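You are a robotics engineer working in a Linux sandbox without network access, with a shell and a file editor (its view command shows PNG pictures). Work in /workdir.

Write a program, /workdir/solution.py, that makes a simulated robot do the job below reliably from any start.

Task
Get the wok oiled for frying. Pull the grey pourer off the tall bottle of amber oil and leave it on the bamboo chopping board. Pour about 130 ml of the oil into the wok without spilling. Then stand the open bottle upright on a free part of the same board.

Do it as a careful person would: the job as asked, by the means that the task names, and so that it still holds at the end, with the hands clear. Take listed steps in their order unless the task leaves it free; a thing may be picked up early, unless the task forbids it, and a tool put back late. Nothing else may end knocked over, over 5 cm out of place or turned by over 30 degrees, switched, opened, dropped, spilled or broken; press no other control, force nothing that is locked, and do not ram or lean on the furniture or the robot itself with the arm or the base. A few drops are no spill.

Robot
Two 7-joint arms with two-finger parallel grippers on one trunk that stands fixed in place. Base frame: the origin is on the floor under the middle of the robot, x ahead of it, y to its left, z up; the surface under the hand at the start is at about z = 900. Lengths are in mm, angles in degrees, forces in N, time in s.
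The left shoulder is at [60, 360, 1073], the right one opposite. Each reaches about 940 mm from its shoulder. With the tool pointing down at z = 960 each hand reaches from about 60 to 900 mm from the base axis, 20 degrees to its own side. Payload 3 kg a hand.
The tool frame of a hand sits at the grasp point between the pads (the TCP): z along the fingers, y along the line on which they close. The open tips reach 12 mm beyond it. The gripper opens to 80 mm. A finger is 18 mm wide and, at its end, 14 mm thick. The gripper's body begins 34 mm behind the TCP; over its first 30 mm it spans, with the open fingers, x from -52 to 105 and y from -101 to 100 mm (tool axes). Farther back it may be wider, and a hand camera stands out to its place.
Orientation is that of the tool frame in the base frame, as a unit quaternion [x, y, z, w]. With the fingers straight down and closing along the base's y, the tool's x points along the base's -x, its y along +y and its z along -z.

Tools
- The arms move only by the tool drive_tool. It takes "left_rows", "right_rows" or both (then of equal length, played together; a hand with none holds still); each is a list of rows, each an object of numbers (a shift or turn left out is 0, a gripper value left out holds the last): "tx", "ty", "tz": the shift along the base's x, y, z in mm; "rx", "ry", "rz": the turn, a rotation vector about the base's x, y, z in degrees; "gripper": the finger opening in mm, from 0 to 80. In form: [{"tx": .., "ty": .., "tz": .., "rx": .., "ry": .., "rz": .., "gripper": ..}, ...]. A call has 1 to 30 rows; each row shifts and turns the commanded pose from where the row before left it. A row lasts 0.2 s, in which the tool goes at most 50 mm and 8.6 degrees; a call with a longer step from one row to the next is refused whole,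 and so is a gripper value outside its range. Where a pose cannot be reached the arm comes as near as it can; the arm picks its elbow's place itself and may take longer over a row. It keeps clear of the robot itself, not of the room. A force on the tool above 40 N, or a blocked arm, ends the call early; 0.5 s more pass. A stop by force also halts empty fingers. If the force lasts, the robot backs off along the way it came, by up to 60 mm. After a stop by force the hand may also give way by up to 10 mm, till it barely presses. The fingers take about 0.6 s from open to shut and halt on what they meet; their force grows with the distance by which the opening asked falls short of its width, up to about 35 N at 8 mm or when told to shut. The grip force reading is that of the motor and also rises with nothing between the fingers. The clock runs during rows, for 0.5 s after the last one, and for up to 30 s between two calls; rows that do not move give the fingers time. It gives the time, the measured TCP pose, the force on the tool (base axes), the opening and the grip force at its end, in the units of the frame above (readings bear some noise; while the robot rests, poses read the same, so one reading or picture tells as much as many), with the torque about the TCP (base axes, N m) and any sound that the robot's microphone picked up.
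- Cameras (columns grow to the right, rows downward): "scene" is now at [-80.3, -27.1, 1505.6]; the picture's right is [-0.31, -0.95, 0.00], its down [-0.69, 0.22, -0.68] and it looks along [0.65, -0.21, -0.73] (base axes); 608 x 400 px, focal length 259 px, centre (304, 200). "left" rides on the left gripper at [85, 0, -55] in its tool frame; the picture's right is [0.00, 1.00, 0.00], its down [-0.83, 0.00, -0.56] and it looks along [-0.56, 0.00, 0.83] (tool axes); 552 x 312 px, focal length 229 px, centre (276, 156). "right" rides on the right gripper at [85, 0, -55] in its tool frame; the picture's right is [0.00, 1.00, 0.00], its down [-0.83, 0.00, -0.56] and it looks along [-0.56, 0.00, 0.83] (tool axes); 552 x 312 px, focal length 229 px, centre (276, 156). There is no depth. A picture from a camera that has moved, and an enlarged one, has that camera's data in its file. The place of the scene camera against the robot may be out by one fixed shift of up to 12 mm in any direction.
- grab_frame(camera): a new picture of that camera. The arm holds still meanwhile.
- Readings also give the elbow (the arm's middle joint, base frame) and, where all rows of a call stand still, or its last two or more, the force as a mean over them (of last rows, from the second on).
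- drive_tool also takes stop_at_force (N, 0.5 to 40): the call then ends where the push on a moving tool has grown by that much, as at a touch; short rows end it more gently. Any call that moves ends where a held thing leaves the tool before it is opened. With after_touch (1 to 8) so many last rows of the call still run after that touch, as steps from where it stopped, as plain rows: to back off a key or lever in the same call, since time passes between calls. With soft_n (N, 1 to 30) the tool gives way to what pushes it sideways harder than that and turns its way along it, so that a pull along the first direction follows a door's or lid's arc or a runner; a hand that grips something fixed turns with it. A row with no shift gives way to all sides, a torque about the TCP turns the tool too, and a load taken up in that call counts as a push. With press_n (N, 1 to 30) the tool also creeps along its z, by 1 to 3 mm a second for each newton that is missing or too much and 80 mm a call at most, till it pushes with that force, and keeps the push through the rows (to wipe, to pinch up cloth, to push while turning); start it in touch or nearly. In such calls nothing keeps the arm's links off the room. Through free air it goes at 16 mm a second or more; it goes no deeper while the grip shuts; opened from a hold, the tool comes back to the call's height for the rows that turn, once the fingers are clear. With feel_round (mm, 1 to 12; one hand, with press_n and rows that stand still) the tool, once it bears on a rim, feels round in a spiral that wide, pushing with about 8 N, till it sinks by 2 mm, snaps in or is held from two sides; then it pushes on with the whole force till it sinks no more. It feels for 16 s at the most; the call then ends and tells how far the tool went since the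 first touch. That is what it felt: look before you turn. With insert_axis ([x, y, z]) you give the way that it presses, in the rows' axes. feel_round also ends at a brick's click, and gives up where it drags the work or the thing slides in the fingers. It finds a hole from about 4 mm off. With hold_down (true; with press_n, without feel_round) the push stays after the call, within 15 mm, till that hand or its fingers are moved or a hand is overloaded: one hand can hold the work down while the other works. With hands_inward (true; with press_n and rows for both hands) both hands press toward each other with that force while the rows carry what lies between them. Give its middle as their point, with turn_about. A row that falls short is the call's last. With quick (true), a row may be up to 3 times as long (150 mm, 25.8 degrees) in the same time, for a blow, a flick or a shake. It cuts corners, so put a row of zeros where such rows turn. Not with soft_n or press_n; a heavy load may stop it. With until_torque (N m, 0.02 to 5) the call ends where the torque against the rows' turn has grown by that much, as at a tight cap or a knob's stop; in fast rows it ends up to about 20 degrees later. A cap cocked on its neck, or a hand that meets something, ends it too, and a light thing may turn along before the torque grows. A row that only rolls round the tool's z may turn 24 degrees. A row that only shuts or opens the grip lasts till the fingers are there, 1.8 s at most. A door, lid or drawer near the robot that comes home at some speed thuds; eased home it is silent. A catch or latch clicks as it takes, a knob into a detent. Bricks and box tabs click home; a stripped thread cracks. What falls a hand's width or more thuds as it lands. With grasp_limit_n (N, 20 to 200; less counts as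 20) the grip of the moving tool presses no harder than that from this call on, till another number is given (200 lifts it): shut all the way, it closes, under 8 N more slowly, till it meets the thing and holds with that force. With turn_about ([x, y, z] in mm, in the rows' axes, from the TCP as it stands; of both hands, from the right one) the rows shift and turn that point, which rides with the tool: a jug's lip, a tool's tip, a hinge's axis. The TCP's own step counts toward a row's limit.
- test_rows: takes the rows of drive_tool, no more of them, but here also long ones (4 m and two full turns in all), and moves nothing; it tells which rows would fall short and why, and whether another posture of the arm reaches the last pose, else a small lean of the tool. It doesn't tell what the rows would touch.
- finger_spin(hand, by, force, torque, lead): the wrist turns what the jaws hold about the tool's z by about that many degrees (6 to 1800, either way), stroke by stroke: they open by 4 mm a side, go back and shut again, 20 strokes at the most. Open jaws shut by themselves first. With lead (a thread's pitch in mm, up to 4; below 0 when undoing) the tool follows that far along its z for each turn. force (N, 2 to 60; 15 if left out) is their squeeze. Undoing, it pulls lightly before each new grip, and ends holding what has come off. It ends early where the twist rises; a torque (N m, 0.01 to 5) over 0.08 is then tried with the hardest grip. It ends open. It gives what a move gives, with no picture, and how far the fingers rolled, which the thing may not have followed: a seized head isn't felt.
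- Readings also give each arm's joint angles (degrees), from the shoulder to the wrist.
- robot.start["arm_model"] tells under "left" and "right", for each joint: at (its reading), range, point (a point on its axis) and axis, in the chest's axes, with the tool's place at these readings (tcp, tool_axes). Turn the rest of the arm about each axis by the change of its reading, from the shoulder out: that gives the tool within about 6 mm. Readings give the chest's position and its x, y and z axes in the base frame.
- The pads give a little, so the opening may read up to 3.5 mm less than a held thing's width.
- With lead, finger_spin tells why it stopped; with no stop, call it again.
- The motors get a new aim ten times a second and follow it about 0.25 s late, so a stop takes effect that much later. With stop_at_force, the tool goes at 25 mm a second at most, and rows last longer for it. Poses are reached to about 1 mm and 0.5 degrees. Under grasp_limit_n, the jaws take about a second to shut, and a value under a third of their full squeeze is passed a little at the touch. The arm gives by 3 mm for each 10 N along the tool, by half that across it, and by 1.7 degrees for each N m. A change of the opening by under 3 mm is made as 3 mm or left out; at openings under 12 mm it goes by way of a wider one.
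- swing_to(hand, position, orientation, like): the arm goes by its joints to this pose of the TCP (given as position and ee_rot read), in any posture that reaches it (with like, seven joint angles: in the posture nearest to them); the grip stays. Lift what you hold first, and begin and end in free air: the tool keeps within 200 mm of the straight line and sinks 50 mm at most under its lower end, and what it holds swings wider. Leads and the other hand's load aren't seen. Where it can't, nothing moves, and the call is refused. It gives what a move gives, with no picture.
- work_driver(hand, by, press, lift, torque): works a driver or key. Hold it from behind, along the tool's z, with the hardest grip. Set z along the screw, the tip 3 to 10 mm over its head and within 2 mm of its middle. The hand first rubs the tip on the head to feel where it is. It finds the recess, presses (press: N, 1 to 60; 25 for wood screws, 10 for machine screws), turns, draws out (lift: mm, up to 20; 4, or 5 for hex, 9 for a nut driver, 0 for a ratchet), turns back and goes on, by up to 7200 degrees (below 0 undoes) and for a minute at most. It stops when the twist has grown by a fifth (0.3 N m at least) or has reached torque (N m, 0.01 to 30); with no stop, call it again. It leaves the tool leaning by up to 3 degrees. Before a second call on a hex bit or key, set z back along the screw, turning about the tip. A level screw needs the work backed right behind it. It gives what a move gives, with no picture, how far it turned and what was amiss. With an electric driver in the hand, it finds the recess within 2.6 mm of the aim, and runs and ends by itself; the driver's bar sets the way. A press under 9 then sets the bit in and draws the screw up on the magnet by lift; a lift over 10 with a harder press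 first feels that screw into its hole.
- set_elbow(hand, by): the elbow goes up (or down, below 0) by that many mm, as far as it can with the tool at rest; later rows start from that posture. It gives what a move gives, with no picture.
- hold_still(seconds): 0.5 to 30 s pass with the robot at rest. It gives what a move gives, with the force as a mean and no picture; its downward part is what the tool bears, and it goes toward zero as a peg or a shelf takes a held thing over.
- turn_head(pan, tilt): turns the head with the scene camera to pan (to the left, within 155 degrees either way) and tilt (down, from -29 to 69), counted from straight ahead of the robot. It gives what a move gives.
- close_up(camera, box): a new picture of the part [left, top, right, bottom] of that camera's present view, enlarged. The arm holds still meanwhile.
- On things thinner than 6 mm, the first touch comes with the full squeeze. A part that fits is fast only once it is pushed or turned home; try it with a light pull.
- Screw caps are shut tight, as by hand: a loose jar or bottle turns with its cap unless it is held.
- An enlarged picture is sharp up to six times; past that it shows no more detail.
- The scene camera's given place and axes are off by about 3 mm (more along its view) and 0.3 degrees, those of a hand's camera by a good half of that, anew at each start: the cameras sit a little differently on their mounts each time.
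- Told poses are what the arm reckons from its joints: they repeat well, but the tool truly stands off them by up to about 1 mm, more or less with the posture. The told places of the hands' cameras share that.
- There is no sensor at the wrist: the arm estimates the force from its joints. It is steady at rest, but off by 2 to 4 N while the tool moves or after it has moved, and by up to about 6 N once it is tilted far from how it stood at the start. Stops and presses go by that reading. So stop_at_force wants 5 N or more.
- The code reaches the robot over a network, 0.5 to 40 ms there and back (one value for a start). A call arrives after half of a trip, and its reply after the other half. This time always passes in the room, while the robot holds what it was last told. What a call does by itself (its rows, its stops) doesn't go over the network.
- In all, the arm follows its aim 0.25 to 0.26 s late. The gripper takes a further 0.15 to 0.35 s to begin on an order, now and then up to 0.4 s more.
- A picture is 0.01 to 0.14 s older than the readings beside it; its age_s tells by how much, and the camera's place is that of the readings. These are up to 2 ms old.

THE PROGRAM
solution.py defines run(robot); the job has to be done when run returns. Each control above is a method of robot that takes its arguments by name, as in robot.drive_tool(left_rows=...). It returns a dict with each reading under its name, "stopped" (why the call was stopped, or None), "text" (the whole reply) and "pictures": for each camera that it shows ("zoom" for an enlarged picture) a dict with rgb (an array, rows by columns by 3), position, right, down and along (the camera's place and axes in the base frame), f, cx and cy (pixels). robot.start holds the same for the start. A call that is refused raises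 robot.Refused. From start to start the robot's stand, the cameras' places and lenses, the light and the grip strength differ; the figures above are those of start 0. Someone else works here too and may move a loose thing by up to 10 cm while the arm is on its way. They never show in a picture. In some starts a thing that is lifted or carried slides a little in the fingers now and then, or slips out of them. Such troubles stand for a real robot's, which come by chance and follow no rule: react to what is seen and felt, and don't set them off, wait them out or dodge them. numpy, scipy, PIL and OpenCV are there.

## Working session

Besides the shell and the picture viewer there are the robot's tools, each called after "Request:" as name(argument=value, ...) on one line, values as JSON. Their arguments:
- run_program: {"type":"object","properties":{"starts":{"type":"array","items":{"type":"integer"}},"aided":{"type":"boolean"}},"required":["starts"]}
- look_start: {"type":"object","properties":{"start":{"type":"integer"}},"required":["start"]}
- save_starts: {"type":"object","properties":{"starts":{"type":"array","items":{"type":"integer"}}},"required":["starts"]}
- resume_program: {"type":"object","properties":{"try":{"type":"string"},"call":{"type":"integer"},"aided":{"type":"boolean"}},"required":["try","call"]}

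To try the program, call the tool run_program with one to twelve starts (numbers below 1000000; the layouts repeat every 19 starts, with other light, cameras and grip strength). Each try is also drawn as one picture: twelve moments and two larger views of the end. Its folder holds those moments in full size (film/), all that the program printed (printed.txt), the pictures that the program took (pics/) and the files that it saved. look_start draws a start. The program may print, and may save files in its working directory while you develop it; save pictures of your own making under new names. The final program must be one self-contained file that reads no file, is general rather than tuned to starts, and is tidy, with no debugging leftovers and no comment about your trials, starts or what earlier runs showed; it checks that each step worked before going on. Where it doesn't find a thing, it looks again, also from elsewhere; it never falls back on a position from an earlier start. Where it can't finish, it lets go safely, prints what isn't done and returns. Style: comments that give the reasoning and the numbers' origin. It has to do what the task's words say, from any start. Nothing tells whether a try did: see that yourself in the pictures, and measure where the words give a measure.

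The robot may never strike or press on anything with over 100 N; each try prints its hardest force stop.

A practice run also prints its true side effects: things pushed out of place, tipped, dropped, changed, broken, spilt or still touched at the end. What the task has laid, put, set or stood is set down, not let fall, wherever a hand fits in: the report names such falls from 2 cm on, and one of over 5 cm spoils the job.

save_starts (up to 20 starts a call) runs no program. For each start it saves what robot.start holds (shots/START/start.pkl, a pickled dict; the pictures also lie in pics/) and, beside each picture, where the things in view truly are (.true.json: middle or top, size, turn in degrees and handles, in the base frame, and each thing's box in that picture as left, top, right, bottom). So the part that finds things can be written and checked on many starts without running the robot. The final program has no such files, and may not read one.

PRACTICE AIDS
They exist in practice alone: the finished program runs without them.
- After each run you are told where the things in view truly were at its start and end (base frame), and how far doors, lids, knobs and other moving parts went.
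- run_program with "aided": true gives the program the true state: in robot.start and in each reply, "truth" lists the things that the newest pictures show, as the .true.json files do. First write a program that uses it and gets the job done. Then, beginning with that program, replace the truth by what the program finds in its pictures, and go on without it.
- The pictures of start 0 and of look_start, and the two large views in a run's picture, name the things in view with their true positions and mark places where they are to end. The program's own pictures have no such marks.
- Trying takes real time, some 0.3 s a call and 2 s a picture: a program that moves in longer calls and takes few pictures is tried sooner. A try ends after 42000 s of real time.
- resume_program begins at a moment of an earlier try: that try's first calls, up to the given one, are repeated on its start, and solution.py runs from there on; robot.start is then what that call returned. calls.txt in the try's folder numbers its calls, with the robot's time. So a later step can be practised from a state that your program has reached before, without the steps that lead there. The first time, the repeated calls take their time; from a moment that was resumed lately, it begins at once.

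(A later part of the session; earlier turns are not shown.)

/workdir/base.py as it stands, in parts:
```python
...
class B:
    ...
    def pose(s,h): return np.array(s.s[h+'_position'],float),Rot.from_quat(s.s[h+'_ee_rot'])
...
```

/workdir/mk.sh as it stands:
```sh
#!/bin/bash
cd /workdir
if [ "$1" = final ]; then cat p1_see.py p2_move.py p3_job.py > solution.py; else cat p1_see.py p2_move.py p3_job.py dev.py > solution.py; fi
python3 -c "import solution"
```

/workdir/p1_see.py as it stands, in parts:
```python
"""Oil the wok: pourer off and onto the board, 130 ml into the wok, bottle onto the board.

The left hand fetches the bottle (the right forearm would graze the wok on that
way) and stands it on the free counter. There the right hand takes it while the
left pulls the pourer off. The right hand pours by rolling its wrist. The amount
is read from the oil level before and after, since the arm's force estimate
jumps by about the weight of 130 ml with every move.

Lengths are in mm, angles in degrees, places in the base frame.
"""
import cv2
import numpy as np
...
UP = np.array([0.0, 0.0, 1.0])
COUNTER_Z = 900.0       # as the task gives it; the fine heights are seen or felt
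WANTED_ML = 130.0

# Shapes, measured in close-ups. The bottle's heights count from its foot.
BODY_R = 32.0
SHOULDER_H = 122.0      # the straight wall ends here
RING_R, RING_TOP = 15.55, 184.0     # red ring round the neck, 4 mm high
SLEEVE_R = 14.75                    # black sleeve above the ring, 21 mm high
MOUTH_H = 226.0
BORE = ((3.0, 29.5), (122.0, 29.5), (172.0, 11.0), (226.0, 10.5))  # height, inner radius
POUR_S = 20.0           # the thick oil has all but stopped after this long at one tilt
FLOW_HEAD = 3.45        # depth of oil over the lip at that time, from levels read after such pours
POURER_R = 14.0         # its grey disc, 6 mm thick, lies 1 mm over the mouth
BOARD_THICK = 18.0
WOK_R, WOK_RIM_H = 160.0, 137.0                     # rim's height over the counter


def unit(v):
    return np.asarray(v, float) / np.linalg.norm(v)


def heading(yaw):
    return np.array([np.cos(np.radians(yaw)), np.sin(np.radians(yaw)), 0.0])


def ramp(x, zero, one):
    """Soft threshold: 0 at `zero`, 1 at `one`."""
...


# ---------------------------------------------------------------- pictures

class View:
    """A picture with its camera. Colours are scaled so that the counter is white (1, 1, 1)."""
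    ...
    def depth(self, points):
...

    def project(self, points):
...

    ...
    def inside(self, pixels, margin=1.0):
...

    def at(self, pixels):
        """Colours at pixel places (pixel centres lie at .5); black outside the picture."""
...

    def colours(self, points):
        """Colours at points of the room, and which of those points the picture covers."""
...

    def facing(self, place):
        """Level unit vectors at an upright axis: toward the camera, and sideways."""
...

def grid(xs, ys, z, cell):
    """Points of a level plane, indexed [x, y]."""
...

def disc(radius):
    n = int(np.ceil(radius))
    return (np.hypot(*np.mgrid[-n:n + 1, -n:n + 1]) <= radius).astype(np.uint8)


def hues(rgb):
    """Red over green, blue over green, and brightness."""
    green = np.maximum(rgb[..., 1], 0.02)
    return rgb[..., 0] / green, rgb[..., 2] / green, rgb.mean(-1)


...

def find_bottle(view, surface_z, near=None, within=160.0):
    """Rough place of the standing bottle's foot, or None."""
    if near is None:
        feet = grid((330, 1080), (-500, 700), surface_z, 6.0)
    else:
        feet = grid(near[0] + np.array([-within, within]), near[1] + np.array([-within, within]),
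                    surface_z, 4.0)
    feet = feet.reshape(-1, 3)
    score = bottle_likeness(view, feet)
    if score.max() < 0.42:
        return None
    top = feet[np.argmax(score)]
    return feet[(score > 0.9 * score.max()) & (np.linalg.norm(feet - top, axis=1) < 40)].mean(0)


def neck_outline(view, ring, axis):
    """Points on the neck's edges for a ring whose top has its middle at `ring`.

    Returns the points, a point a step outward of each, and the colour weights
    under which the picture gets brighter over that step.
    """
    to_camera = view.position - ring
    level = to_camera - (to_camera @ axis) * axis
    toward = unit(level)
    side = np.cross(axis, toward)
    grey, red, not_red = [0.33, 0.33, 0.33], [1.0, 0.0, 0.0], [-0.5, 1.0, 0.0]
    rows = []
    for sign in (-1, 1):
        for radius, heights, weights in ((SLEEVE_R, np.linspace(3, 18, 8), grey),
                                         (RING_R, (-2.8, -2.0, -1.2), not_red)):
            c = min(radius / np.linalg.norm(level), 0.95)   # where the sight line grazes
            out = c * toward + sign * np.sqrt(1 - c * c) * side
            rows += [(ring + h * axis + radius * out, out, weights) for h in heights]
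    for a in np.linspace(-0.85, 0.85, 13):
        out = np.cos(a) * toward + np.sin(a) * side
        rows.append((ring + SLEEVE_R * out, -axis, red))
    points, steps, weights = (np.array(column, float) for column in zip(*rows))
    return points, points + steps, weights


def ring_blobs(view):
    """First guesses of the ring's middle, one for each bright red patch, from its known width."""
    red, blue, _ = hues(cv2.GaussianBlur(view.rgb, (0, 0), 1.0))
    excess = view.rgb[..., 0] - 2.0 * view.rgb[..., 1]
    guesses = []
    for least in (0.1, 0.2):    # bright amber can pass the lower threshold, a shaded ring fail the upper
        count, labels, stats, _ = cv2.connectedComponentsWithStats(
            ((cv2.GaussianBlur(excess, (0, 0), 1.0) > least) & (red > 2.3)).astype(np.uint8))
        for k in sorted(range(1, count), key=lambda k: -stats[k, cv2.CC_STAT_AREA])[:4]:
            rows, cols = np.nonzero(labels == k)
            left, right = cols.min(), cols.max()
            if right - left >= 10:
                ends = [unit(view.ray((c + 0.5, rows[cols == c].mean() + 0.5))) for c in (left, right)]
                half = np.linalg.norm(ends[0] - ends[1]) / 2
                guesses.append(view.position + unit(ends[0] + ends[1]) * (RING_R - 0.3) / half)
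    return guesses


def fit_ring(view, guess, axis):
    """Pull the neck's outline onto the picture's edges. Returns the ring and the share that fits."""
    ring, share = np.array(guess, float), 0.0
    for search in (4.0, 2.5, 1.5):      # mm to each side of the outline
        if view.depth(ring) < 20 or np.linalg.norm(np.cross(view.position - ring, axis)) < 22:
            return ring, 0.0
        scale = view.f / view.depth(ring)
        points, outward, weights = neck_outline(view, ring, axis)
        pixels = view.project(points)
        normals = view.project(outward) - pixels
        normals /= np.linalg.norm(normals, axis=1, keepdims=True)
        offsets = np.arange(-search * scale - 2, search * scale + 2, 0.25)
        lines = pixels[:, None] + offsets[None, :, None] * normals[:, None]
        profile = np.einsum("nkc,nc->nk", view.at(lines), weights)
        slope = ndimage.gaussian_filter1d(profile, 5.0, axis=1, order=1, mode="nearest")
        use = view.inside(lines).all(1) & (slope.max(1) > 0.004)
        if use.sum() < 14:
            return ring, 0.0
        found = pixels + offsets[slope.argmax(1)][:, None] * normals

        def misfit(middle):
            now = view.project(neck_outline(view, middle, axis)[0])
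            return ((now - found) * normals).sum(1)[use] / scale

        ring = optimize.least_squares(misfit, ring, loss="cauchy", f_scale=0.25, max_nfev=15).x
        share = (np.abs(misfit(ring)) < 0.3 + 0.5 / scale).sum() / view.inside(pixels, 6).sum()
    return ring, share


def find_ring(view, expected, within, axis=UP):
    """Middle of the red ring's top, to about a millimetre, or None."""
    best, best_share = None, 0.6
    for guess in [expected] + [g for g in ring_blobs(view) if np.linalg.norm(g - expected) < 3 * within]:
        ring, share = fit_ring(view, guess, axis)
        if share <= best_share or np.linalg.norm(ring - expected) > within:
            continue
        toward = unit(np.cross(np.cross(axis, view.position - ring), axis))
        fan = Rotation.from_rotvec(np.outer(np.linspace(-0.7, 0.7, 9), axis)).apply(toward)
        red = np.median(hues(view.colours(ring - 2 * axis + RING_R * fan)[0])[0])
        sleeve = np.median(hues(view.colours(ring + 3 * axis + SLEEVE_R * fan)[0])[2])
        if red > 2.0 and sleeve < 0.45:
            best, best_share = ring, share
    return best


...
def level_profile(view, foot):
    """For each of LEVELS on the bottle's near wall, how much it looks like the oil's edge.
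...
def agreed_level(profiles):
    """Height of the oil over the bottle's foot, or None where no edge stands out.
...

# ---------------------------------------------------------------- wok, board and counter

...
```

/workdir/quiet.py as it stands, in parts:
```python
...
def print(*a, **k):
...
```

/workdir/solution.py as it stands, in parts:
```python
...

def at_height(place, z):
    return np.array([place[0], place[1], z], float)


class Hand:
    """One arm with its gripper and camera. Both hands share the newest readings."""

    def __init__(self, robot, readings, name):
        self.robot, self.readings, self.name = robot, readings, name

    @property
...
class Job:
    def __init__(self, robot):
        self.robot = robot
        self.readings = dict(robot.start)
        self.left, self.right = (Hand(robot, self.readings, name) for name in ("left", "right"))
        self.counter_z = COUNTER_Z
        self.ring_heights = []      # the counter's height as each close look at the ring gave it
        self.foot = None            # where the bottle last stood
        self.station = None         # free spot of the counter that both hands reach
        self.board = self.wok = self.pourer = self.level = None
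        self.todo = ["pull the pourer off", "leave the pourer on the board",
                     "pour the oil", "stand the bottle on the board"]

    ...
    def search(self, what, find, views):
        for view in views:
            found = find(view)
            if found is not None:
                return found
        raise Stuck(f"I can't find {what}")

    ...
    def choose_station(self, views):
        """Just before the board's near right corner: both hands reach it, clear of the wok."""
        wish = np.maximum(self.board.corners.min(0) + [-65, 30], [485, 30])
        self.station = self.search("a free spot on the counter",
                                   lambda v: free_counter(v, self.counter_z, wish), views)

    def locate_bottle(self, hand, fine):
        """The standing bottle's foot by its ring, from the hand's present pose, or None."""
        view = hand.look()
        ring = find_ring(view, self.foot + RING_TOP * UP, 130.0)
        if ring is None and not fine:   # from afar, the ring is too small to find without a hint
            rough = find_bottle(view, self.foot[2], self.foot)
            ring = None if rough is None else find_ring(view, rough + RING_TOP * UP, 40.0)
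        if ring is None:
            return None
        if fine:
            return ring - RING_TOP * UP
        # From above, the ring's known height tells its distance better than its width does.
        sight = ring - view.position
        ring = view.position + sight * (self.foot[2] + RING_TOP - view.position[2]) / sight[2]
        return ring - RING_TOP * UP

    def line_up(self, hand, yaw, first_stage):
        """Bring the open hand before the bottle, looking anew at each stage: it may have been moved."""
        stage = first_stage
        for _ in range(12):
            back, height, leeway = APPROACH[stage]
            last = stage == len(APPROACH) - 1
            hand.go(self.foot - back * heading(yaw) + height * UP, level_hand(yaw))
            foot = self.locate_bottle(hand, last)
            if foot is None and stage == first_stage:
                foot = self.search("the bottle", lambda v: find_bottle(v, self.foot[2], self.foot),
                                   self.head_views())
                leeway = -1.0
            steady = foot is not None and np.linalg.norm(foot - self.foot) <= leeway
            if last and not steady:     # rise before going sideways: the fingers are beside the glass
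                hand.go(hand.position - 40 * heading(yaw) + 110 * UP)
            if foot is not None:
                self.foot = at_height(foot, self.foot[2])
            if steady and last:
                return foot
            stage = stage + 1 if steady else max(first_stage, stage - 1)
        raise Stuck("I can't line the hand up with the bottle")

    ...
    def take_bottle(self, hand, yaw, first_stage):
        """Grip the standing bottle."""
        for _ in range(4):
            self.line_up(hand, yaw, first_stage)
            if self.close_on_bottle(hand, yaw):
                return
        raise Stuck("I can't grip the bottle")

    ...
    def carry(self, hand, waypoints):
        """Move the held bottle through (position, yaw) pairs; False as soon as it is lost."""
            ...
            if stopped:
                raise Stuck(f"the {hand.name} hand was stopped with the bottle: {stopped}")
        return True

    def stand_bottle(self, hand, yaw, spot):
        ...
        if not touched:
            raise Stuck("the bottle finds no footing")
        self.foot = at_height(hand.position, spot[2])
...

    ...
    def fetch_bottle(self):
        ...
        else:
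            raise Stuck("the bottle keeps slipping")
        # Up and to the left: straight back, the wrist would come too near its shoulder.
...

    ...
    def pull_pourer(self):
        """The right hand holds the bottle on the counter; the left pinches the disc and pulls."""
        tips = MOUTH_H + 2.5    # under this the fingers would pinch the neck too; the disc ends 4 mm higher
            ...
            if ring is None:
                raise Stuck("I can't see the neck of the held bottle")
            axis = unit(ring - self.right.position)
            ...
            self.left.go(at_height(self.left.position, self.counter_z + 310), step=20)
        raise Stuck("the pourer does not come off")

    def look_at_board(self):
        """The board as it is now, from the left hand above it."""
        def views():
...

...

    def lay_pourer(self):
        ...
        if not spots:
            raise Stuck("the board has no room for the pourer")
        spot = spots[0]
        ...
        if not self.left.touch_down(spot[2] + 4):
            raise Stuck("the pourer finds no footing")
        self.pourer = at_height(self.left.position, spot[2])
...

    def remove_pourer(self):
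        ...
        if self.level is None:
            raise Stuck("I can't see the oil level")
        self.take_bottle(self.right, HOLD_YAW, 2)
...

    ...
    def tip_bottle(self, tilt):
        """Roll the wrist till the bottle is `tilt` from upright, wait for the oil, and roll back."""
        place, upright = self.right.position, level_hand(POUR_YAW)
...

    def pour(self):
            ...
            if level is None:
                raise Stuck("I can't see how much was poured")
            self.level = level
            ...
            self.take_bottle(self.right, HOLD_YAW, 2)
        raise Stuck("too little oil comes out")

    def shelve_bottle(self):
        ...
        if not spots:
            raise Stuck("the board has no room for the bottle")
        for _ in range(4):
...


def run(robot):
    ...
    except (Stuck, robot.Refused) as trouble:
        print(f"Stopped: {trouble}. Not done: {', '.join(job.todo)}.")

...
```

View /workdir/pics/a.png

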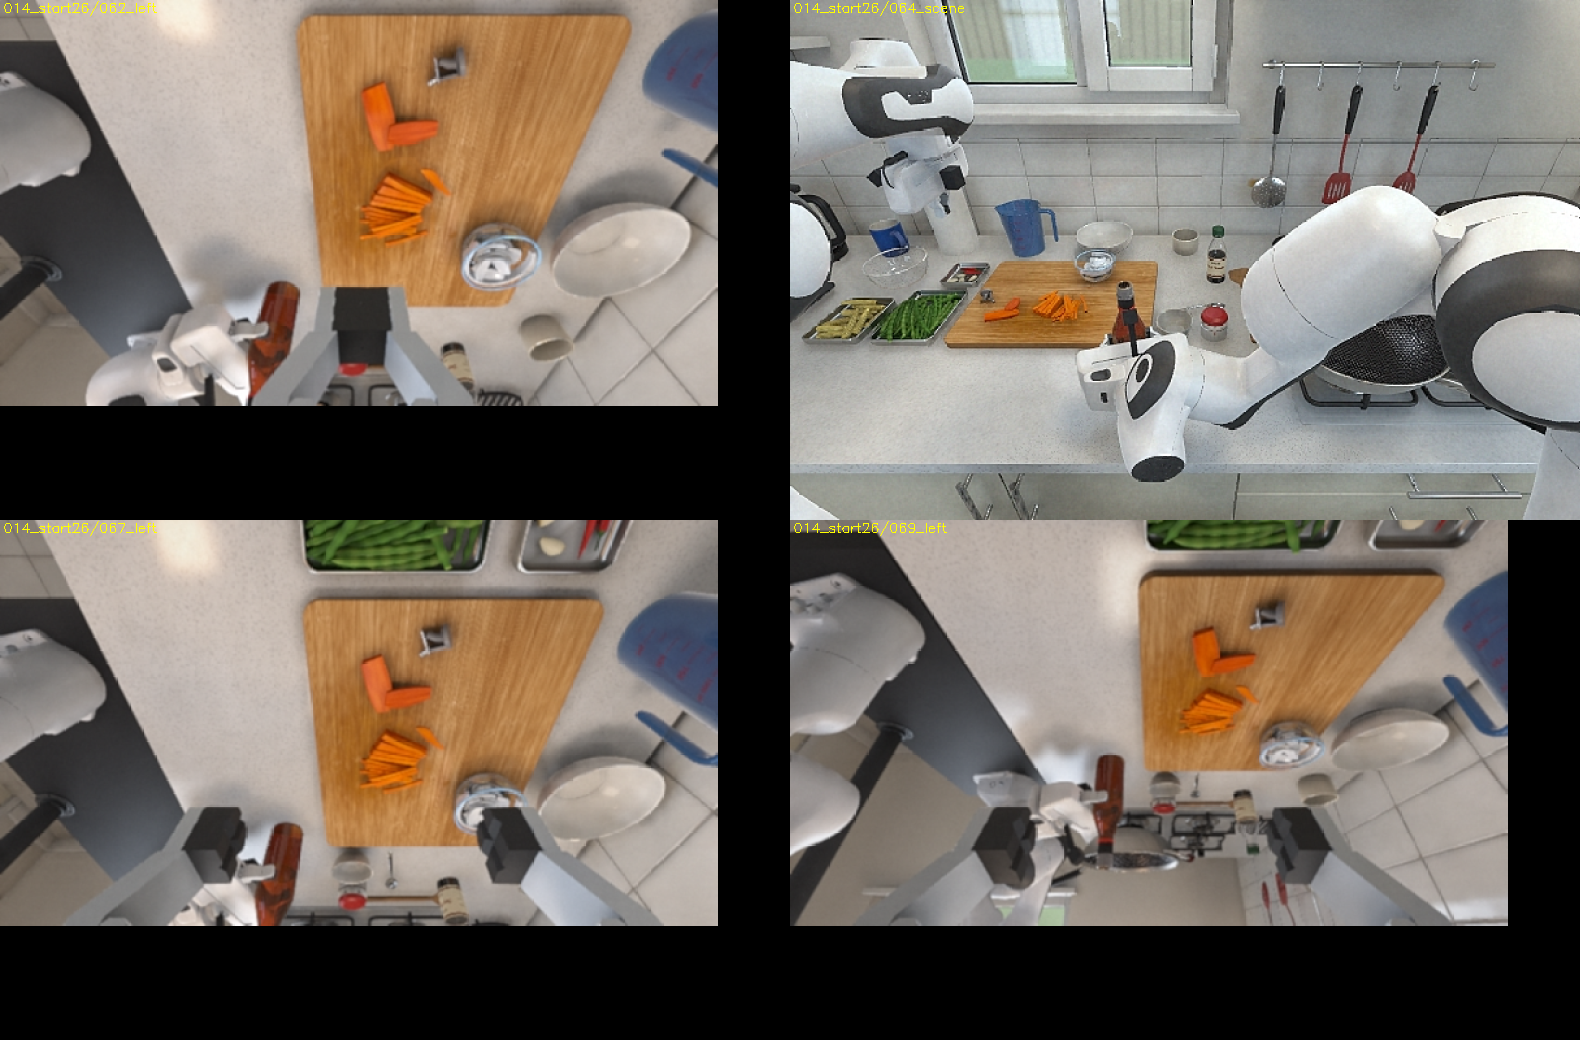

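```bash
cd /workdir && cat > t_fit.py <<'E'
import numpy as np
from scipy import optimize
BORE = ((3.0, 29.5), (122.0, 29.5), (172.0, 11.0), (226.0, 10.5))
k=np.pi*29.5**2/1000
# start level, tilt, end level
D=[(79.8,94.61,30.8),(75.8,95.59,26.25),(74,96.16,22.0),(72.5,96.35,21.8),(70,96.92,19.0),(69.2,97.21,19.2),(70.2,97.23,19.2),(65.8,98.41,17.0),(66.2,98.8,16.0),(65.5,98.92,15.75),
(73.5,95.69,25.2),(66,97.57,17.5),(72.5,95.52,25.0),(81.8,93.3,38.0),(38,94.38,27.2),(74.5,95.1,27.8),(76.8,94.38,31.0),(83.2,93.19,37.2)]
def kept(tilt, ml, K, n, T=20):
    heights = np.arange(3, 226, 0.5)
    radii = np.interp(heights, *zip(*BORE))
    sin, cos = np.sin(np.radians(tilt)), np.cos(np.radians(tilt))
    weir = np.maximum.accumulate((heights * cos - radii * sin)[::-1])[::-1]
    heads = np.arange(40.0, 0.2, -0.1)
    chord = np.clip((heights * cos - weir - heads[:,None]) / (radii * sin), -1.0, 1.0)
    vol = (radii ** 2 * (np.arccos(chord) - chord * np.sqrt(1 - chord ** 2))).sum(1) * 0.5 / 1000
    vol = np.minimum(vol, ml)
    t = np.cumsum(-np.diff(vol) / (K * heads[1:] ** n))
    return np.interp(T, t, vol[1:])
def res(p,n=None):
    return np.array([kept(t,(a-3)*k,np.exp(p[0]),p[1] if n is None else n)/k+3-b for a,t,b in D])
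r=optimize.least_squares(res,[-3,2.5]); print(np.exp(r.x[0]),r.x[1],np.round(r.fun,1),r.fun.std())
for n in (1.5,2,2.5,3,3.5):
    r=optimize.least_squares(res,[-3],args=(n,)); print(n,np.exp(r.x[0]),np.round(r.fun,1),r.fun.std())
E
python3 t_fit.py
```

```text
0.1186455531023904 1.913816723639327 [-0.7 -0.5  1.3  0.7  1.4  0.3  0.3 -0.6 -0.3 -0.3 -0.   0.9  0.8 -2.
 -0.  -0.1 -0.1 -0.6] 0.8096506321378476
1.5 0.26456233794317674 [-0.6 -0.4  1.4  0.8  1.5  0.3  0.4 -0.6 -0.3 -0.4  0.   0.8  0.8 -2.
 -1.5 -0.1 -0.1 -0.6] 0.8866011514772011
2 0.10086589667090738 [-0.8 -0.6  1.3  0.7  1.4  0.3  0.3 -0.6 -0.3 -0.3 -0.   0.9  0.8 -2.
  0.2 -0.1 -0.1 -0.6] 0.8116452431589781
2.5 0.04058264856198992 [-0.9 -0.7  1.2  0.6  1.4  0.3  0.3 -0.5 -0.3 -0.3 -0.1  0.9  0.8 -2.1
  1.3 -0.2 -0.1 -0.7] 0.8762274160990574
3 0.017062000543749227 [-1.  -0.7  1.2  0.6  1.4  0.3  0.3 -0.5 -0.3 -0.3 -0.1  1.   0.8 -2.2
  2.  -0.2 -0.2 -0.8] 0.9614227682621941
3.5 0.007462578726003875 [-1.1 -0.8  1.1  0.6  1.4  0.3  0.3 -0.5 -0.3 -0.2 -0.1  1.   0.8 -2.2
  2.4 -0.2 -0.3 -0.9] 1.0347613116300163
```

```bash
cd /workdir && cat p1_see.py p2_move.py p3_job.py > solution.py && cat >> solution.py <<'E'

def run(robot):
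    import time
    t=time.time()
    try:
        r = robot.hold_still(seconds=20); print('ok', r['time_s'], time.time()-t)
    except robot.Refused as e:
        print('refused', e, time.time()-t)
    t=time.time()
    r = robot.hold_still(seconds=2); print('ok', r['time_s'], r['right_position'], time.time()-t)
E
```

```text
(no output)
```

Request:
resume_program(try="013_start25", call=62)

```text
start 25: the program ran to its end; ended at 112 s after 2 calls; force stops 0; side effects: oil bottle tipped; oil bottle is still touched; picture: runs/015_start25/film.png
truly, at the start (base frame, mm): oil bottle middle [840.0, 50.0, 1013.0], turned -90.0 degrees; wok middle [490.0, -321.0, 1016.0], turned -148.0 degrees; bamboo chopping board middle [780.0, 360.0, 909.0], turned -90.0 degrees; carrot stick middle [708.0, 323.0, 929.0], turned 20.0 degrees; carrot stick middle [730.0, 334.0, 932.0], turned 26.0 degrees; carrot stick middle [727.0, 342.0, 931.0], turned 22.0 degrees; carrot stick middle [712.0, 337.0, 924.0], turned -5.0 degrees; carrot stick middle [724.0, 371.0, 931.0], turned -12.0 degrees; carrot stick middle [717.0, 356.0, 924.0], turned -15.0 degrees; carrot stick middle [724.0, 330.0, 925.0], turned -6.0 degrees; carrot stick middle [724.0, 324.0, 925.0], turned -4.0 degrees; carrot stick middle [722.0, 348.0, 925.0], turned -11.0 degrees; carrot stick middle [728.0, 378.0, 931.0], turned -13.0 degrees; carrot stick middle [723.0, 342.0, 926.0], turned -10.0 degrees; pourer lid middle [840.0, 45.0, 1156.0], turned to -0.0 degrees (shut 0.0, open 75.0); carrot stick middle [720.0, 313.0, 920.0], turned 2.0 degrees
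truly, at the end (base frame, mm): oil bottle middle [607.0, -165.0, 1159.0], turned 138.0 degrees; wok middle [490.0, -321.0, 1016.0], turned -148.0 degrees; bamboo chopping board middle [780.0, 360.0, 909.0], turned -90.0 degrees; dial middle [660.0, -15.0, 948.0], turned to 0.0 degrees (shut 0.0, open 355.0); kitchen timer middle [660.0, -15.0, 917.0], turned -90.0 degrees; wooden spatula middle [775.0, -105.0, 906.0], turned 1.0 degrees; bottle cap middle [880.0, -35.0, 1053.0], turned -100.0 degrees; teaspoon middle [745.0, 20.0, 907.0], turned -86.0 degrees; dip dish middle [660.0, 75.0, 920.0], turned -90.0 degrees; carrot slice middle [699.0, 488.0, 925.0], turned 104.0 degrees; soy sauce bottle middle [880.0, -35.0, 979.0], turned -100.0 degrees; carrot stick middle [728.0, 378.0, 931.0], turned -13.0 degrees; carrot stick middle [734.0, 387.0, 931.0], turned -19.0 degrees; carrot stick middle [724.0, 371.0, 931.0], turned -12.0 degrees; carrot stick middle [717.0, 356.0, 924.0], turned -15.0 degrees; carrot stick middle [740.0, 395.0, 930.0], turned -29.0 degrees
truly, parts that move: pourer lid turns from 0 (shut) to 75 (open) degrees: -0 at the start, -0 to -0 on the way, -0 at the end; dial turns from 0 (shut) to 355 (open) degrees: 0 at the start, 0 to 0 on the way, 0 at the end
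ok 109.9 1966.8170878887177
ok 112.4 [611.1, -157.7, 1159.9] 115.46421480178833
```

```bash
cd /workdir && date && python3 - <<'E'
s=open('p1_see.py').read()
def rep(a,b,n=1):
    global s
    assert s.count(a)>=1,(a,s.count(a))
    if n==1: assert s.count(a)==1,(a,s.count(a))
    s=s.replace(a,b)
a=s.index('"""Oil the wok'); b=s.index('import cv2')
s='''"""Oil the wok: pourer off and onto the board, 130 ml into the wok, bottle onto the board.

The left hand fetches the bottle (the right forearm would graze the wok on that
way) and stands it on the free counter. There the right hand takes it while the
left pulls the pourer off. The right hand pours by rolling its wrist to the tilt
at which the bottle keeps all but 130 ml. The amount is read from the oil level
before and after, since the arm's force estimate is off by more than that weight.

Lengths are in mm, angles in degrees, places in the base frame.
"""
'''+s[b:]
a=s.index('COUNTER_Z = 900.0'); b=s.index('def unit(v)')
s=s[:a]+'''COUNTER_Z = 900.0       # as the task gives it; the fine heights are seen or felt
WANTED_ML = 130.0

# Shapes, measured in close-ups. The bottle's heights count from its foot.
BODY_R = 32.0
SHOULDER_H = 122.0                  # the straight wall ends here
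RING_R, RING_TOP = 15.55, 184.0     # red ring round the neck, 4 mm high
SLEEVE_R = 14.75                    # black sleeve above the ring, 21 mm high
MOUTH_H = 226.0
BORE = ((3.0, 29.5), (122.0, 29.5), (172.0, 11.0), (226.0, 10.5))  # height, inner radius
POURER_R = 14.0                     # its grey disc, 6 mm thick, lies 1 mm over the mouth
BOARD_Z = COUNTER_Z + 18.0
WOK_R, WOK_RIM_Z = 160.0, COUNTER_Z + 137.0


'''+s[b:]
# the bottle is always looked at upright
rep('''def neck_outline(view, ring, axis):''','''def neck_outline(view, ring):''')
rep('''    to_camera = view.position - ring
    level = to_camera - (to_camera @ axis) * axis
    toward = unit(level)
    side = np.cross(axis, toward)
''','''    toward, side = view.facing(ring)
    distance = (view.position - ring) @ toward
''')
rep("c = min(radius / np.linalg.norm(level), 0.95)   # where the sight line grazes","c = min(radius / distance, 0.95)    # where the sight line grazes")
rep("ring + h * axis + radius * out","ring + h * UP + radius * out")
rep("(ring + SLEEVE_R * out, -axis, red)","(ring + SLEEVE_R * out, -UP, red)")
rep("    red, blue, _ = hues(cv2.GaussianBlur(view.rgb, (0, 0), 1.0))\n    excess = view.rgb[..., 0] - 2.0 * view.rgb[..., 1]\n",
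    "    rgb = cv2.GaussianBlur(view.rgb, (0, 0), 1.0)\n    excess = rgb[..., 0] - 2.0 * rgb[..., 1]\n")
rep('''        count, labels, stats, _ = cv2.connectedComponentsWithStats(
            ((cv2.GaussianBlur(excess, (0, 0), 1.0) > least) & (red > 2.3)).astype(np.uint8))''',
'''        red = (excess > least) & (hues(rgb)[0] > 2.3)
        count, labels, stats, _ = cv2.connectedComponentsWithStats(red.astype(np.uint8))''')
rep("def fit_ring(view, guess, axis):","def fit_ring(view, guess):")
rep("np.linalg.norm(np.cross(view.position - ring, axis)) < 22","apart(view.position, ring) < 22")
rep("neck_outline(view, ring, axis)","neck_outline(view, ring)")
rep("neck_outline(view, middle, axis)","neck_outline(view, middle)")
rep("def find_ring(view, expected, within, axis=UP):","def find_ring(view, expected, within):")
rep("to about a millimetre","to about 2 mm")
rep("fit_ring(view, guess, axis)","fit_ring(view, guess)")
rep('''        toward = unit(np.cross(np.cross(axis, view.position - ring), axis))
        fan = Rotation.from_rotvec(np.outer(np.linspace(-0.7, 0.7, 9), axis)).apply(toward)
        red = np.median(hues(view.colours(ring - 2 * axis + RING_R * fan)[0])[0])
        sleeve = np.median(hues(view.colours(ring + 3 * axis + SLEEVE_R * fan)[0])[2])''',
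'''        fan = Rotation.from_rotvec(np.outer(np.linspace(-0.7, 0.7, 9), UP)).apply(view.facing(ring)[0])
        red = np.median(hues(view.colours(ring - 2 * UP + RING_R * fan)[0])[0])
        sleeve = np.median(hues(view.colours(ring + 3 * UP + SLEEVE_R * fan)[0])[2])''')
rep('''def heading(yaw):''','''def at_height(place, z):
    return np.array([place[0], place[1], z], float)


def apart(a, b):
    """Level distance between places."""
    return np.linalg.norm(np.asarray(a)[..., :2] - np.asarray(b)[..., :2], axis=-1)


def heading(yaw):''')
rep('''def disc(radius):''','''def grid_around(place, half, cell):
    return grid((place[0] - half, place[0] + half), (place[1] - half, place[1] + half), place[2], cell)


def disc(radius):''')
rep('''def hues(rgb):''','''def disc_share(cells, radius):
    """Mean of a map over a disc round each cell; the radius is in cells."""
    kernel = disc(radius)
    return cv2.filter2D(cells.astype(float), -1, kernel / kernel.sum(), borderType=cv2.BORDER_CONSTANT)


def rim_share(cells, inner, outer):
    """The same over the band between two radii."""
    return ((disc_share(cells, outer) * outer ** 2 - disc_share(cells, inner) * inner ** 2)
            / (outer ** 2 - inner ** 2))


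def hues(rgb):''')
a=s.index('def find_bottle(view'); b=s.index('    feet = feet.reshape(-1, 3)')
s=s[:a]+'''def find_bottle(view, near=None):
    """Rough place of the standing bottle's foot, or None."""
    feet = grid((330, 1080), (-500, 700), COUNTER_Z, 6.0) if near is None else grid_around(near, 160, 4.0)
'''+s[b:]
a=s.index('# ---------------------------------------------------------------- wok, board and counter')
s=s[:a]+'''# ---------------------------------------------------------------- the wok

# In the plane of its rim, the wok's inside fills a disc of the rim's size from any viewpoint.
WOK_CELL = 5.0
RIM_PLANE = grid((100, 1100), (-900, 300), WOK_RIM_Z, WOK_CELL)


def find_wok(view):
    """Middle of the wok's rim from a clear view: a dark disc with the pale hob around it. Or None."""
    rgb, seen = view.colours(RIM_PLANE)
    red, _, light = hues(cv2.GaussianBlur(rgb, (0, 0), 1.0))
    dark = ramp(light, 0.75, 0.55) * (red < 1.5) * seen
    inner, outer = (WOK_R - 8) / WOK_CELL, (WOK_R + 25) / WOK_CELL
    score = disc_share(dark, inner) - rim_share(dark, inner, outer)
    best = np.unravel_index(np.argmax(score), score.shape)
    return RIM_PLANE[best] if score[best] > 0.35 else None


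def find_wok_past_bottle(view, near):
    """Middle of the wok's rim from the hand that holds the bottle, or None.

    This close, the honeycomb inside tells the wok from grates and shadows. Honeycomb cells
    speak for a disc, plain ones against it, and those behind bottle and fingers not at all.
    """
    pixels = view.project(RIM_PLANE)
    across, downward = np.moveaxis((pixels - view.centre) / view.f, -1, 0)
    # The bottle spans 24 degrees to each side; the fingers run from it to the lower corners.
    fingers = (downward > 0.24) & (np.abs(across) - downward < 0.32)
    seen = view.inside(pixels, 5) & (np.abs(across) > 0.47) & ~fingers
    shade = np.log(view.rgb.mean(-1) + 0.05)
    dxx, dyy, dxy = (ndimage.gaussian_filter(shade, 1.3, order=o) for o in ((0, 2), (2, 0), (1, 1)))
    pits = (dxx + dyy) / 2 - np.hypot((dxx - dyy) / 2, dxy) > 0.008     # darker than around in all directions
    grain = ndimage.gaussian_filter(pits.astype(float), 4.0)
    honeycomb = ramp(ndimage.map_coordinates(grain, [pixels[..., 1], pixels[..., 0]], order=1), 0.08, 0.15)
    score = disc_share((3.0 * honeycomb - 2.0) * seen, (WOK_R - 4) / WOK_CELL)
    score[apart(RIM_PLANE, near) > 130] = 0
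    if score.max() < 0.042:
        return None
    # A short arc leaves the disc free to slide along it: of the equally good ones, take the nearest.
    fits = RIM_PLANE[score > 0.93 * score.max()]
    return fits[np.argmin(apart(fits, near))]


# ---------------------------------------------------------------- board, counter and pourer

def bamboo(red, blue, light):
    """Brown, in light or shade. Carrots pass too; they are a quarter redder under the same light."""
    return (red > 1.15) & (red < 2.0) & (blue < 0.82) & (light > 0.25)


class Board:
    """The chopping board seen from above: its corners and how much bare wood each spot has round it."""
    CELL = 3.0

    def __init__(self, points, wood, corners):
        self.points, self.corners = points, corners
        self.middle = at_height(corners.mean(0), BOARD_Z)
        self.room = cv2.distanceTransform(wood, cv2.DIST_L2, 5) * self.CELL

    def inset(self, places):
        """How far places lie inside the board's edges; negative beside the board."""
        sides = self.corners[1:3] - self.corners[:2]
        lengths = np.linalg.norm(sides, axis=1)
        return (lengths / 2 - np.abs((places - self.middle)[..., :2] @ sides.T / lengths)).min(-1)

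    def surface_z(self, places):
        return np.where(self.inset(places) > 0, BOARD_Z, COUNTER_Z)

    def free_spot(self, least, enough, near, away_from):
        """The best spot with room, or None: up to `enough` room counts most, then nearness."""
        score = np.minimum(self.room, enough) - 0.1 * apart(self.points, near)
        # 150 mm: half the gripper's width and the bottle's radius, with a margin.
        score[(self.room < least) | (apart(self.points, away_from) < 150)] = -np.inf
        best = np.unravel_index(np.argmax(score), score.shape)
        return self.points[best] if np.isfinite(score[best]) else None


def find_board(view):
    """The largest patch of bamboo colour in the board's plane, if it has a board's shape."""
    points = grid((300, 1150), (-300, 900), BOARD_Z, Board.CELL)
    rgb, seen = view.colours(points)
    red, blue, light = hues(cv2.GaussianBlur(rgb, (0, 0), 1.0))
    brown = seen & bamboo(red, blue, light)
    count, labels, stats, _ = cv2.connectedComponentsWithStats(
        cv2.morphologyEx(brown.astype(np.uint8), cv2.MORPH_OPEN, disc(4)))
    if count < 2:
        return None
    patch = labels == 1 + np.argmax(stats[1:, cv2.CC_STAT_AREA])
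    box = cv2.minAreaRect(points[patch][:, :2].astype(np.float32))
    if min(box[1]) < 250 or patch.sum() * Board.CELL ** 2 < 0.55 * np.prod(box[1]):
        return None
    wood = ndimage.binary_dilation(patch, disc(2)) & brown & (red < 1.17 * np.median(red[patch]))
    return Board(points, wood.astype(np.uint8), cv2.boxPoints(box).astype(float))


def free_counter(view, wish):
    """The spot nearest to `wish` with bare counter for 55 mm around, or None."""
    cell = 3.0
    points = grid((wish[0] - 130, wish[0] + 130), (wish[1] - 160, wish[1] + 260), COUNTER_Z, cell)
    rgb, seen = view.colours(points)
    red, blue, light = hues(cv2.GaussianBlur(rgb, (0, 0), 1.2))
    # Things have colour, are dark or have sharp rims; sun and shade fade in more gently.
    sharp = ndimage.gaussian_gradient_magnitude(np.log(np.maximum(light, 0.05)), 1.0) > 0.06
    bare = seen & (np.abs(red - 1) < 0.15) & (np.abs(blue - 1) < 0.18) & (light > 0.5) & ~sharp
    room = cv2.distanceTransform(np.pad(bare, 1).astype(np.uint8), cv2.DIST_L2, 5)[1:-1, 1:-1] * cell
    spots = points[room >= 55]
    return spots[np.argmin(apart(spots, wish))] if len(spots) else None


def find_pourer(view, board, near, within):
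    """Place on the board or counter of a lone dark grey patch of the pourer's size, or None."""
    cell = 2.0
    points = grid_around(near, within + 40, cell)
    points[..., 2] = board.surface_z(points)
    pixels = view.project(points + 10 * UP)     # about its middle, standing or lying
    red, blue, light = hues(cv2.GaussianBlur(view.at(pixels), (0, 0), 0.7))
    grey = ramp(light, 0.7, 0.5) * ramp(red, 1.35, 1.2) * ramp(blue, 0.72, 0.85)
    hidden = ~view.inside(pixels) | (pixels[..., 1] > view.centre[1] + 0.25 * view.f)   # by the fingers
    grey[hidden] = 0
    score = disc_share(grey, 17 / cell) - 2 * rim_share(grey + hidden, 27 / cell, 38 / cell)
    score[apart(points, near) > within] = 0
    best = np.unravel_index(np.argmax(score), score.shape)
    if score[best] < 0.2:
        return None
    weights = grey * (apart(points, points[best]) < 27)
    return at_height(np.average(points.reshape(-1, 3), axis=0, weights=weights.ravel()), points[best][2])


def bare_share(view, points):
    """Share of the points at which the picture shows bare wood or bare counter, by their height."""
    red, blue, light = hues(view.colours(points)[0])
    wood = bamboo(red, blue, light) & (red < 1.65)
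    counter = (np.abs(red - 1) < 0.15) & (light > 0.6)
    return np.where(points[..., 2] > COUNTER_Z, wood, counter).mean()
'''
open('p1_see.py','w').write(s)
E
cat > p2_move.py <<'E'


# ---------------------------------------------------------------- how far to tilt

POUR_S = 20.0       # the thick oil has all but stopped after this long at one tilt
FLOW = 0.1          # ml/s per square mm of the oil's depth over the lip, measured for this oil and neck


def oil_ml(level):
    """Oil in the upright bottle, for levels on its straight wall."""
    floor, radius = BORE[0]
    return np.pi * radius ** 2 * (level - floor) / 1000


def kept_ml(tilt, ml):
    """What the bottle keeps of `ml` after POUR_S at this tilt from upright.

    The oil lies under a level plane. It runs out over the highest point of the bore's
    underside, ever more slowly as its depth over that point shrinks.
    """
    heights = np.arange(BORE[0][0], MOUTH_H)
    radii = np.interp(heights, *zip(*BORE))
    sin, cos = np.sin(np.radians(tilt)), np.cos(np.radians(tilt))
    underside = heights * cos - radii * sin
    weir = np.maximum.accumulate(underside[::-1])[::-1]     # highest point on the way to the mouth
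    depths = np.arange(40.0, 0.2, -0.1)
    chord = np.clip((heights * cos - weir - depths[:, None]) / (radii * sin), -1.0, 1.0)
    slices = radii ** 2 * (np.arccos(chord) - chord * np.sqrt(1 - chord ** 2))
    volumes = np.minimum(slices.sum(1) / 1000, ml)
    seconds = np.cumsum(-np.diff(volumes) / (FLOW * depths[1:] ** 2))
    return np.interp(POUR_S, seconds, volumes[1:])


def tilt_to_keep(keep, ml):
    tilts = np.arange(110.0, 70.0, -1.0)
    return np.interp(keep, [kept_ml(tilt, ml) for tilt in tilts], tilts)


# ---------------------------------------------------------------- the arms

class Stuck(Exception):
    """A step that can't be finished."""


DIP = 5.0   # a level hand points this far down, which lifts its wrist over the clutter
TIPS = 12.0     # the fingertips reach this far beyond the TCP


def level_hand(yaw):
    """Fingers along `yaw`, closing level, camera on top."""
    flat = Rotation.from_matrix([[0, 0, 1], [0, -1, 0], [1, 0, 0]])
    return Rotation.from_euler("ZY", [yaw, DIP], degrees=True) * flat


def down_hand(yaw=-90.0, lean=0.0):
    """Fingers down, leaning toward `yaw`, which is also where the camera looks."""
    straight = Rotation.from_matrix(np.diag([-1.0, 1.0, -1.0]))
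    return Rotation.from_euler("ZY", [yaw, -lean], degrees=True) * straight


class Hand:
    """One arm with its gripper and camera. Both hands share the newest readings."""

    def __init__(self, robot, readings, name):
        self.robot, self.readings, self.name = robot, readings, name

    @property
    def position(self):
        return np.array(self.readings[self.name + "_position"], float)

    @property
    def rotation(self):
        return Rotation.from_quat(self.readings[self.name + "_ee_rot"])

    @property
    def opening(self):
        return self.readings[self.name + "_opening"]

    def wait(self, seconds):
        """Hold still, in short calls, which the controller is less apt to break off."""
        end = self.readings["time_s"] + seconds
        while self.readings["time_s"] < end:
            left = end - self.readings["time_s"] - 0.5      # each call adds 0.5 s
            self.readings.update(self.robot.hold_still(seconds=float(np.clip(left, 0.5, 2.0))))

    def drive(self, rows, **options):
        """Play rows; returns why they were stopped, or None."""
        for first in range(0, len(rows), 30):
            self.readings.update(self.robot.drive_tool(**{self.name + "_rows": rows[first:first + 30]}, **options))
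            if self.readings["stopped"]:
                return self.readings["stopped"]
        return None

    def move(self, position, rotation=None, step=35.0, turn=6.0, **options):
        """Straight move in rows of at most `step` mm and `turn` degrees."""
        def rows():
            shift = position - self.position
            spin = np.zeros(3) if rotation is None else (rotation * self.rotation.inv()).as_rotvec(degrees=True)
            count = max(1, int(np.ceil(max(np.linalg.norm(shift) / step, np.linalg.norm(spin) / turn))))
            return [dict(zip(("tx", "ty", "tz", "rx", "ry", "rz"), (np.r_[shift, spin] / count).tolist()))] * count

        try:
            return self.drive(rows(), **options)
        except self.robot.Refused:      # perhaps broken off on the way: go on from where the hand is now
            self.wait(0.5)
            return self.drive(rows(), **options)

    def go(self, position, rotation=None, **options):
        """A move through free air, which has to arrive."""
        stopped = self.move(position, rotation, **options)
        if stopped or np.linalg.norm(self.position - position) > 15:
            raise Stuck(f"the {self.name} hand did not get to {np.round(position)}: {stopped or 'out of reach'}")

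    def swing(self, position, rotation, posture):
        self.readings.update(self.robot.swing_to(hand=self.name, position=position.tolist(),
                                                 orientation=rotation.as_quat().tolist(), like=posture))
        if self.readings["stopped"]:
            raise Stuck(f"the {self.name} arm was stopped: {self.readings['stopped']}")

    def grip(self, opening):
        self.drive([{"gripper": opening}, {}, {}])

    def spans(self, radius):
        """Do the shut fingers read as round a thing of this radius? The pads give by up to 3.5 mm."""
        return 2 * radius - 4.5 < self.opening < 2 * radius + 4

    def holds_bottle(self):
        return self.spans(BODY_R)

    def holds_pourer(self):
        """In any grasp: from the spout's width to the diagonal."""
        return 4 < self.opening < 40

    def touch_down(self, lowest_z):
        """Sink slowly till the load stands. 6 N is the least that clears the force estimate's error."""
        return self.move(at_height(self.position, lowest_z), step=3.0, stop_at_force=6) is not None

    def look(self):
        return View(self.robot.grab_frame(camera=self.name)["pictures"][self.name])

    def zoom(self, view, place, half):
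        """Enlarged picture of `half` mm around a place in the hand's present view."""
        pixel, reach = view.project(place), half * view.f / view.depth(place)
        box = np.clip([pixel - reach, pixel + reach], 0, view.size).astype(int).ravel().tolist()
        return View(self.robot.close_up(camera=self.name, box=box)["pictures"]["zoom"], view.white)
E
cat > p3_job.py <<'E'


# ---------------------------------------------------------------- the job

# Headings of the level hands. They keep the forearms 100 mm or more from the wok and the chest.
FETCH_YAW, HOLD_YAW, POUR_YAW = -55.0, 15.0, -25.0
# Arm postures (joint angles) with the elbow high, and room in the last joint for the pouring roll.
LEFT_LEVEL, LEFT_DOWN = [16, 53, 14, 66, 118, 33, 42], [20, -16, -20, 116, -6, 79, -88]
RIGHT_LEVEL = [42, -10, 16, 135, -112, 50, -50]
GRIP_H = 105.0                  # high on the straight wall, so that the hand's body clears the counter
CARRY_Z = COUNTER_Z + GRIP_H + 75.0     # the bottle's foot passes over the dish, the timer and the board
POUR_Z = WOK_RIM_Z + 123.0      # rolled on edge, the hand is 200 mm tall and passes 23 mm over the rim
OVER_BOTTLE_Z = COUNTER_Z + 310.0       # fingertips 40 mm over the pourer's top
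# Looking poses on the way to a standing bottle: distance before its axis, height over its foot,
# and how far it may be from where it was expected without a second look from the same pose.
APPROACH = ((230.0, 300.0, 60.0), (110.0, 220.0, 25.0), (58.0, 108.0, 9.0))
HEAD_VIEWS = ((0, 32), (20, 42), (-25, 42))     # pan, tilt
TRIES = 4


def search(what, find, views):
    """What `find` makes of the first view that shows it; later views are taken only if needed."""
    for view in views:
        found = find(view)
        if found is not None:
            return found
    raise Stuck(f"I can't find {what}")


class Job:
    def __init__(self, robot):
        self.robot = robot
        self.readings = dict(robot.start)
        self.left, self.right = (Hand(robot, self.readings, name) for name in ("left", "right"))
        self.foot = None            # where the bottle last stood
        self.station = None         # free spot of the counter that both hands reach
        self.board = self.wok = self.pourer = self.full_ml = None
        self.todo = ["pull the pourer off", "leave the pourer on the board",
                     "pour the oil", "stand the bottle on the board"]

    # ------------------------------------------------------------ finding

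    def head_views(self):
        for pan, tilt in HEAD_VIEWS:
            self.readings.update(self.robot.turn_head(pan=pan, tilt=tilt))
            yield View(self.robot.grab_frame(camera="scene")["pictures"]["scene"])

    def survey(self):
        # Both hands go before their shoulders, out of the head's view. They sink first: the wrist
        # tops the fingers by some 300 mm, and the cooker hood hangs 720 mm over the counter.
        for hand, side in ((self.left, 1), (self.right, -1)):
            hand.go(at_height(hand.position, COUNTER_Z + 365))
            hand.go(np.array([390.0, side * 350.0, COUNTER_Z + 365]))
        ahead = next(self.head_views())

        def views(*hands):
            yield ahead
            yield from self.head_views()
            yield from (hand.look() for hand in hands)

        self.board = search("the board", find_board, views(self.left))
        self.wok = search("the wok", find_wok, views(self.right))
        self.foot = search("the bottle", find_bottle, views(self.left, self.right))
        # Just before the board's near right corner, both hands reach and stay clear of the wok.
        wish = np.maximum(self.board.corners.min(0) + [-65, 30], [485, 30])
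        self.station = search("a free spot on the counter", lambda v: free_counter(v, wish), views(self.left))

    def look_at_board(self):
        """The board as it is now, from the left hand above it."""
        def views():
            for shift in ([-100, 170, 0], [-180, 230, 0]):
                self.left.go(at_height(self.board.middle + shift, OVER_BOTTLE_Z), down_hand())
                yield self.left.look()
            yield from self.head_views()

        self.board = search("the board", find_board, views())

    def locate_bottle(self, hand, close):
        """The standing bottle's foot by its ring, from the hand's present pose, or None."""
        view = hand.look()
        ring = find_ring(view, self.foot + RING_TOP * UP, 130.0)
        if ring is None and not close:      # from afar, the ring is too small to find without a hint
            rough = find_bottle(view, self.foot)
            ring = None if rough is None else find_ring(view, rough + RING_TOP * UP, 40.0)
        if ring is None:
            return None
        if close:   # the surface's known height stands, as far as the ring (good to 3 mm) allows
            return at_height(ring, np.clip(self.foot[2], ring[2] - RING_TOP - 3, ring[2] - RING_TOP + 3))
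        # From above, the ring's known height tells its distance better than its width does.
        sight = ring - view.position
        return view.position + sight * (self.foot[2] + RING_TOP - view.position[2]) / sight[2] - RING_TOP * UP

    def line_up(self, hand, yaw, first_stage):
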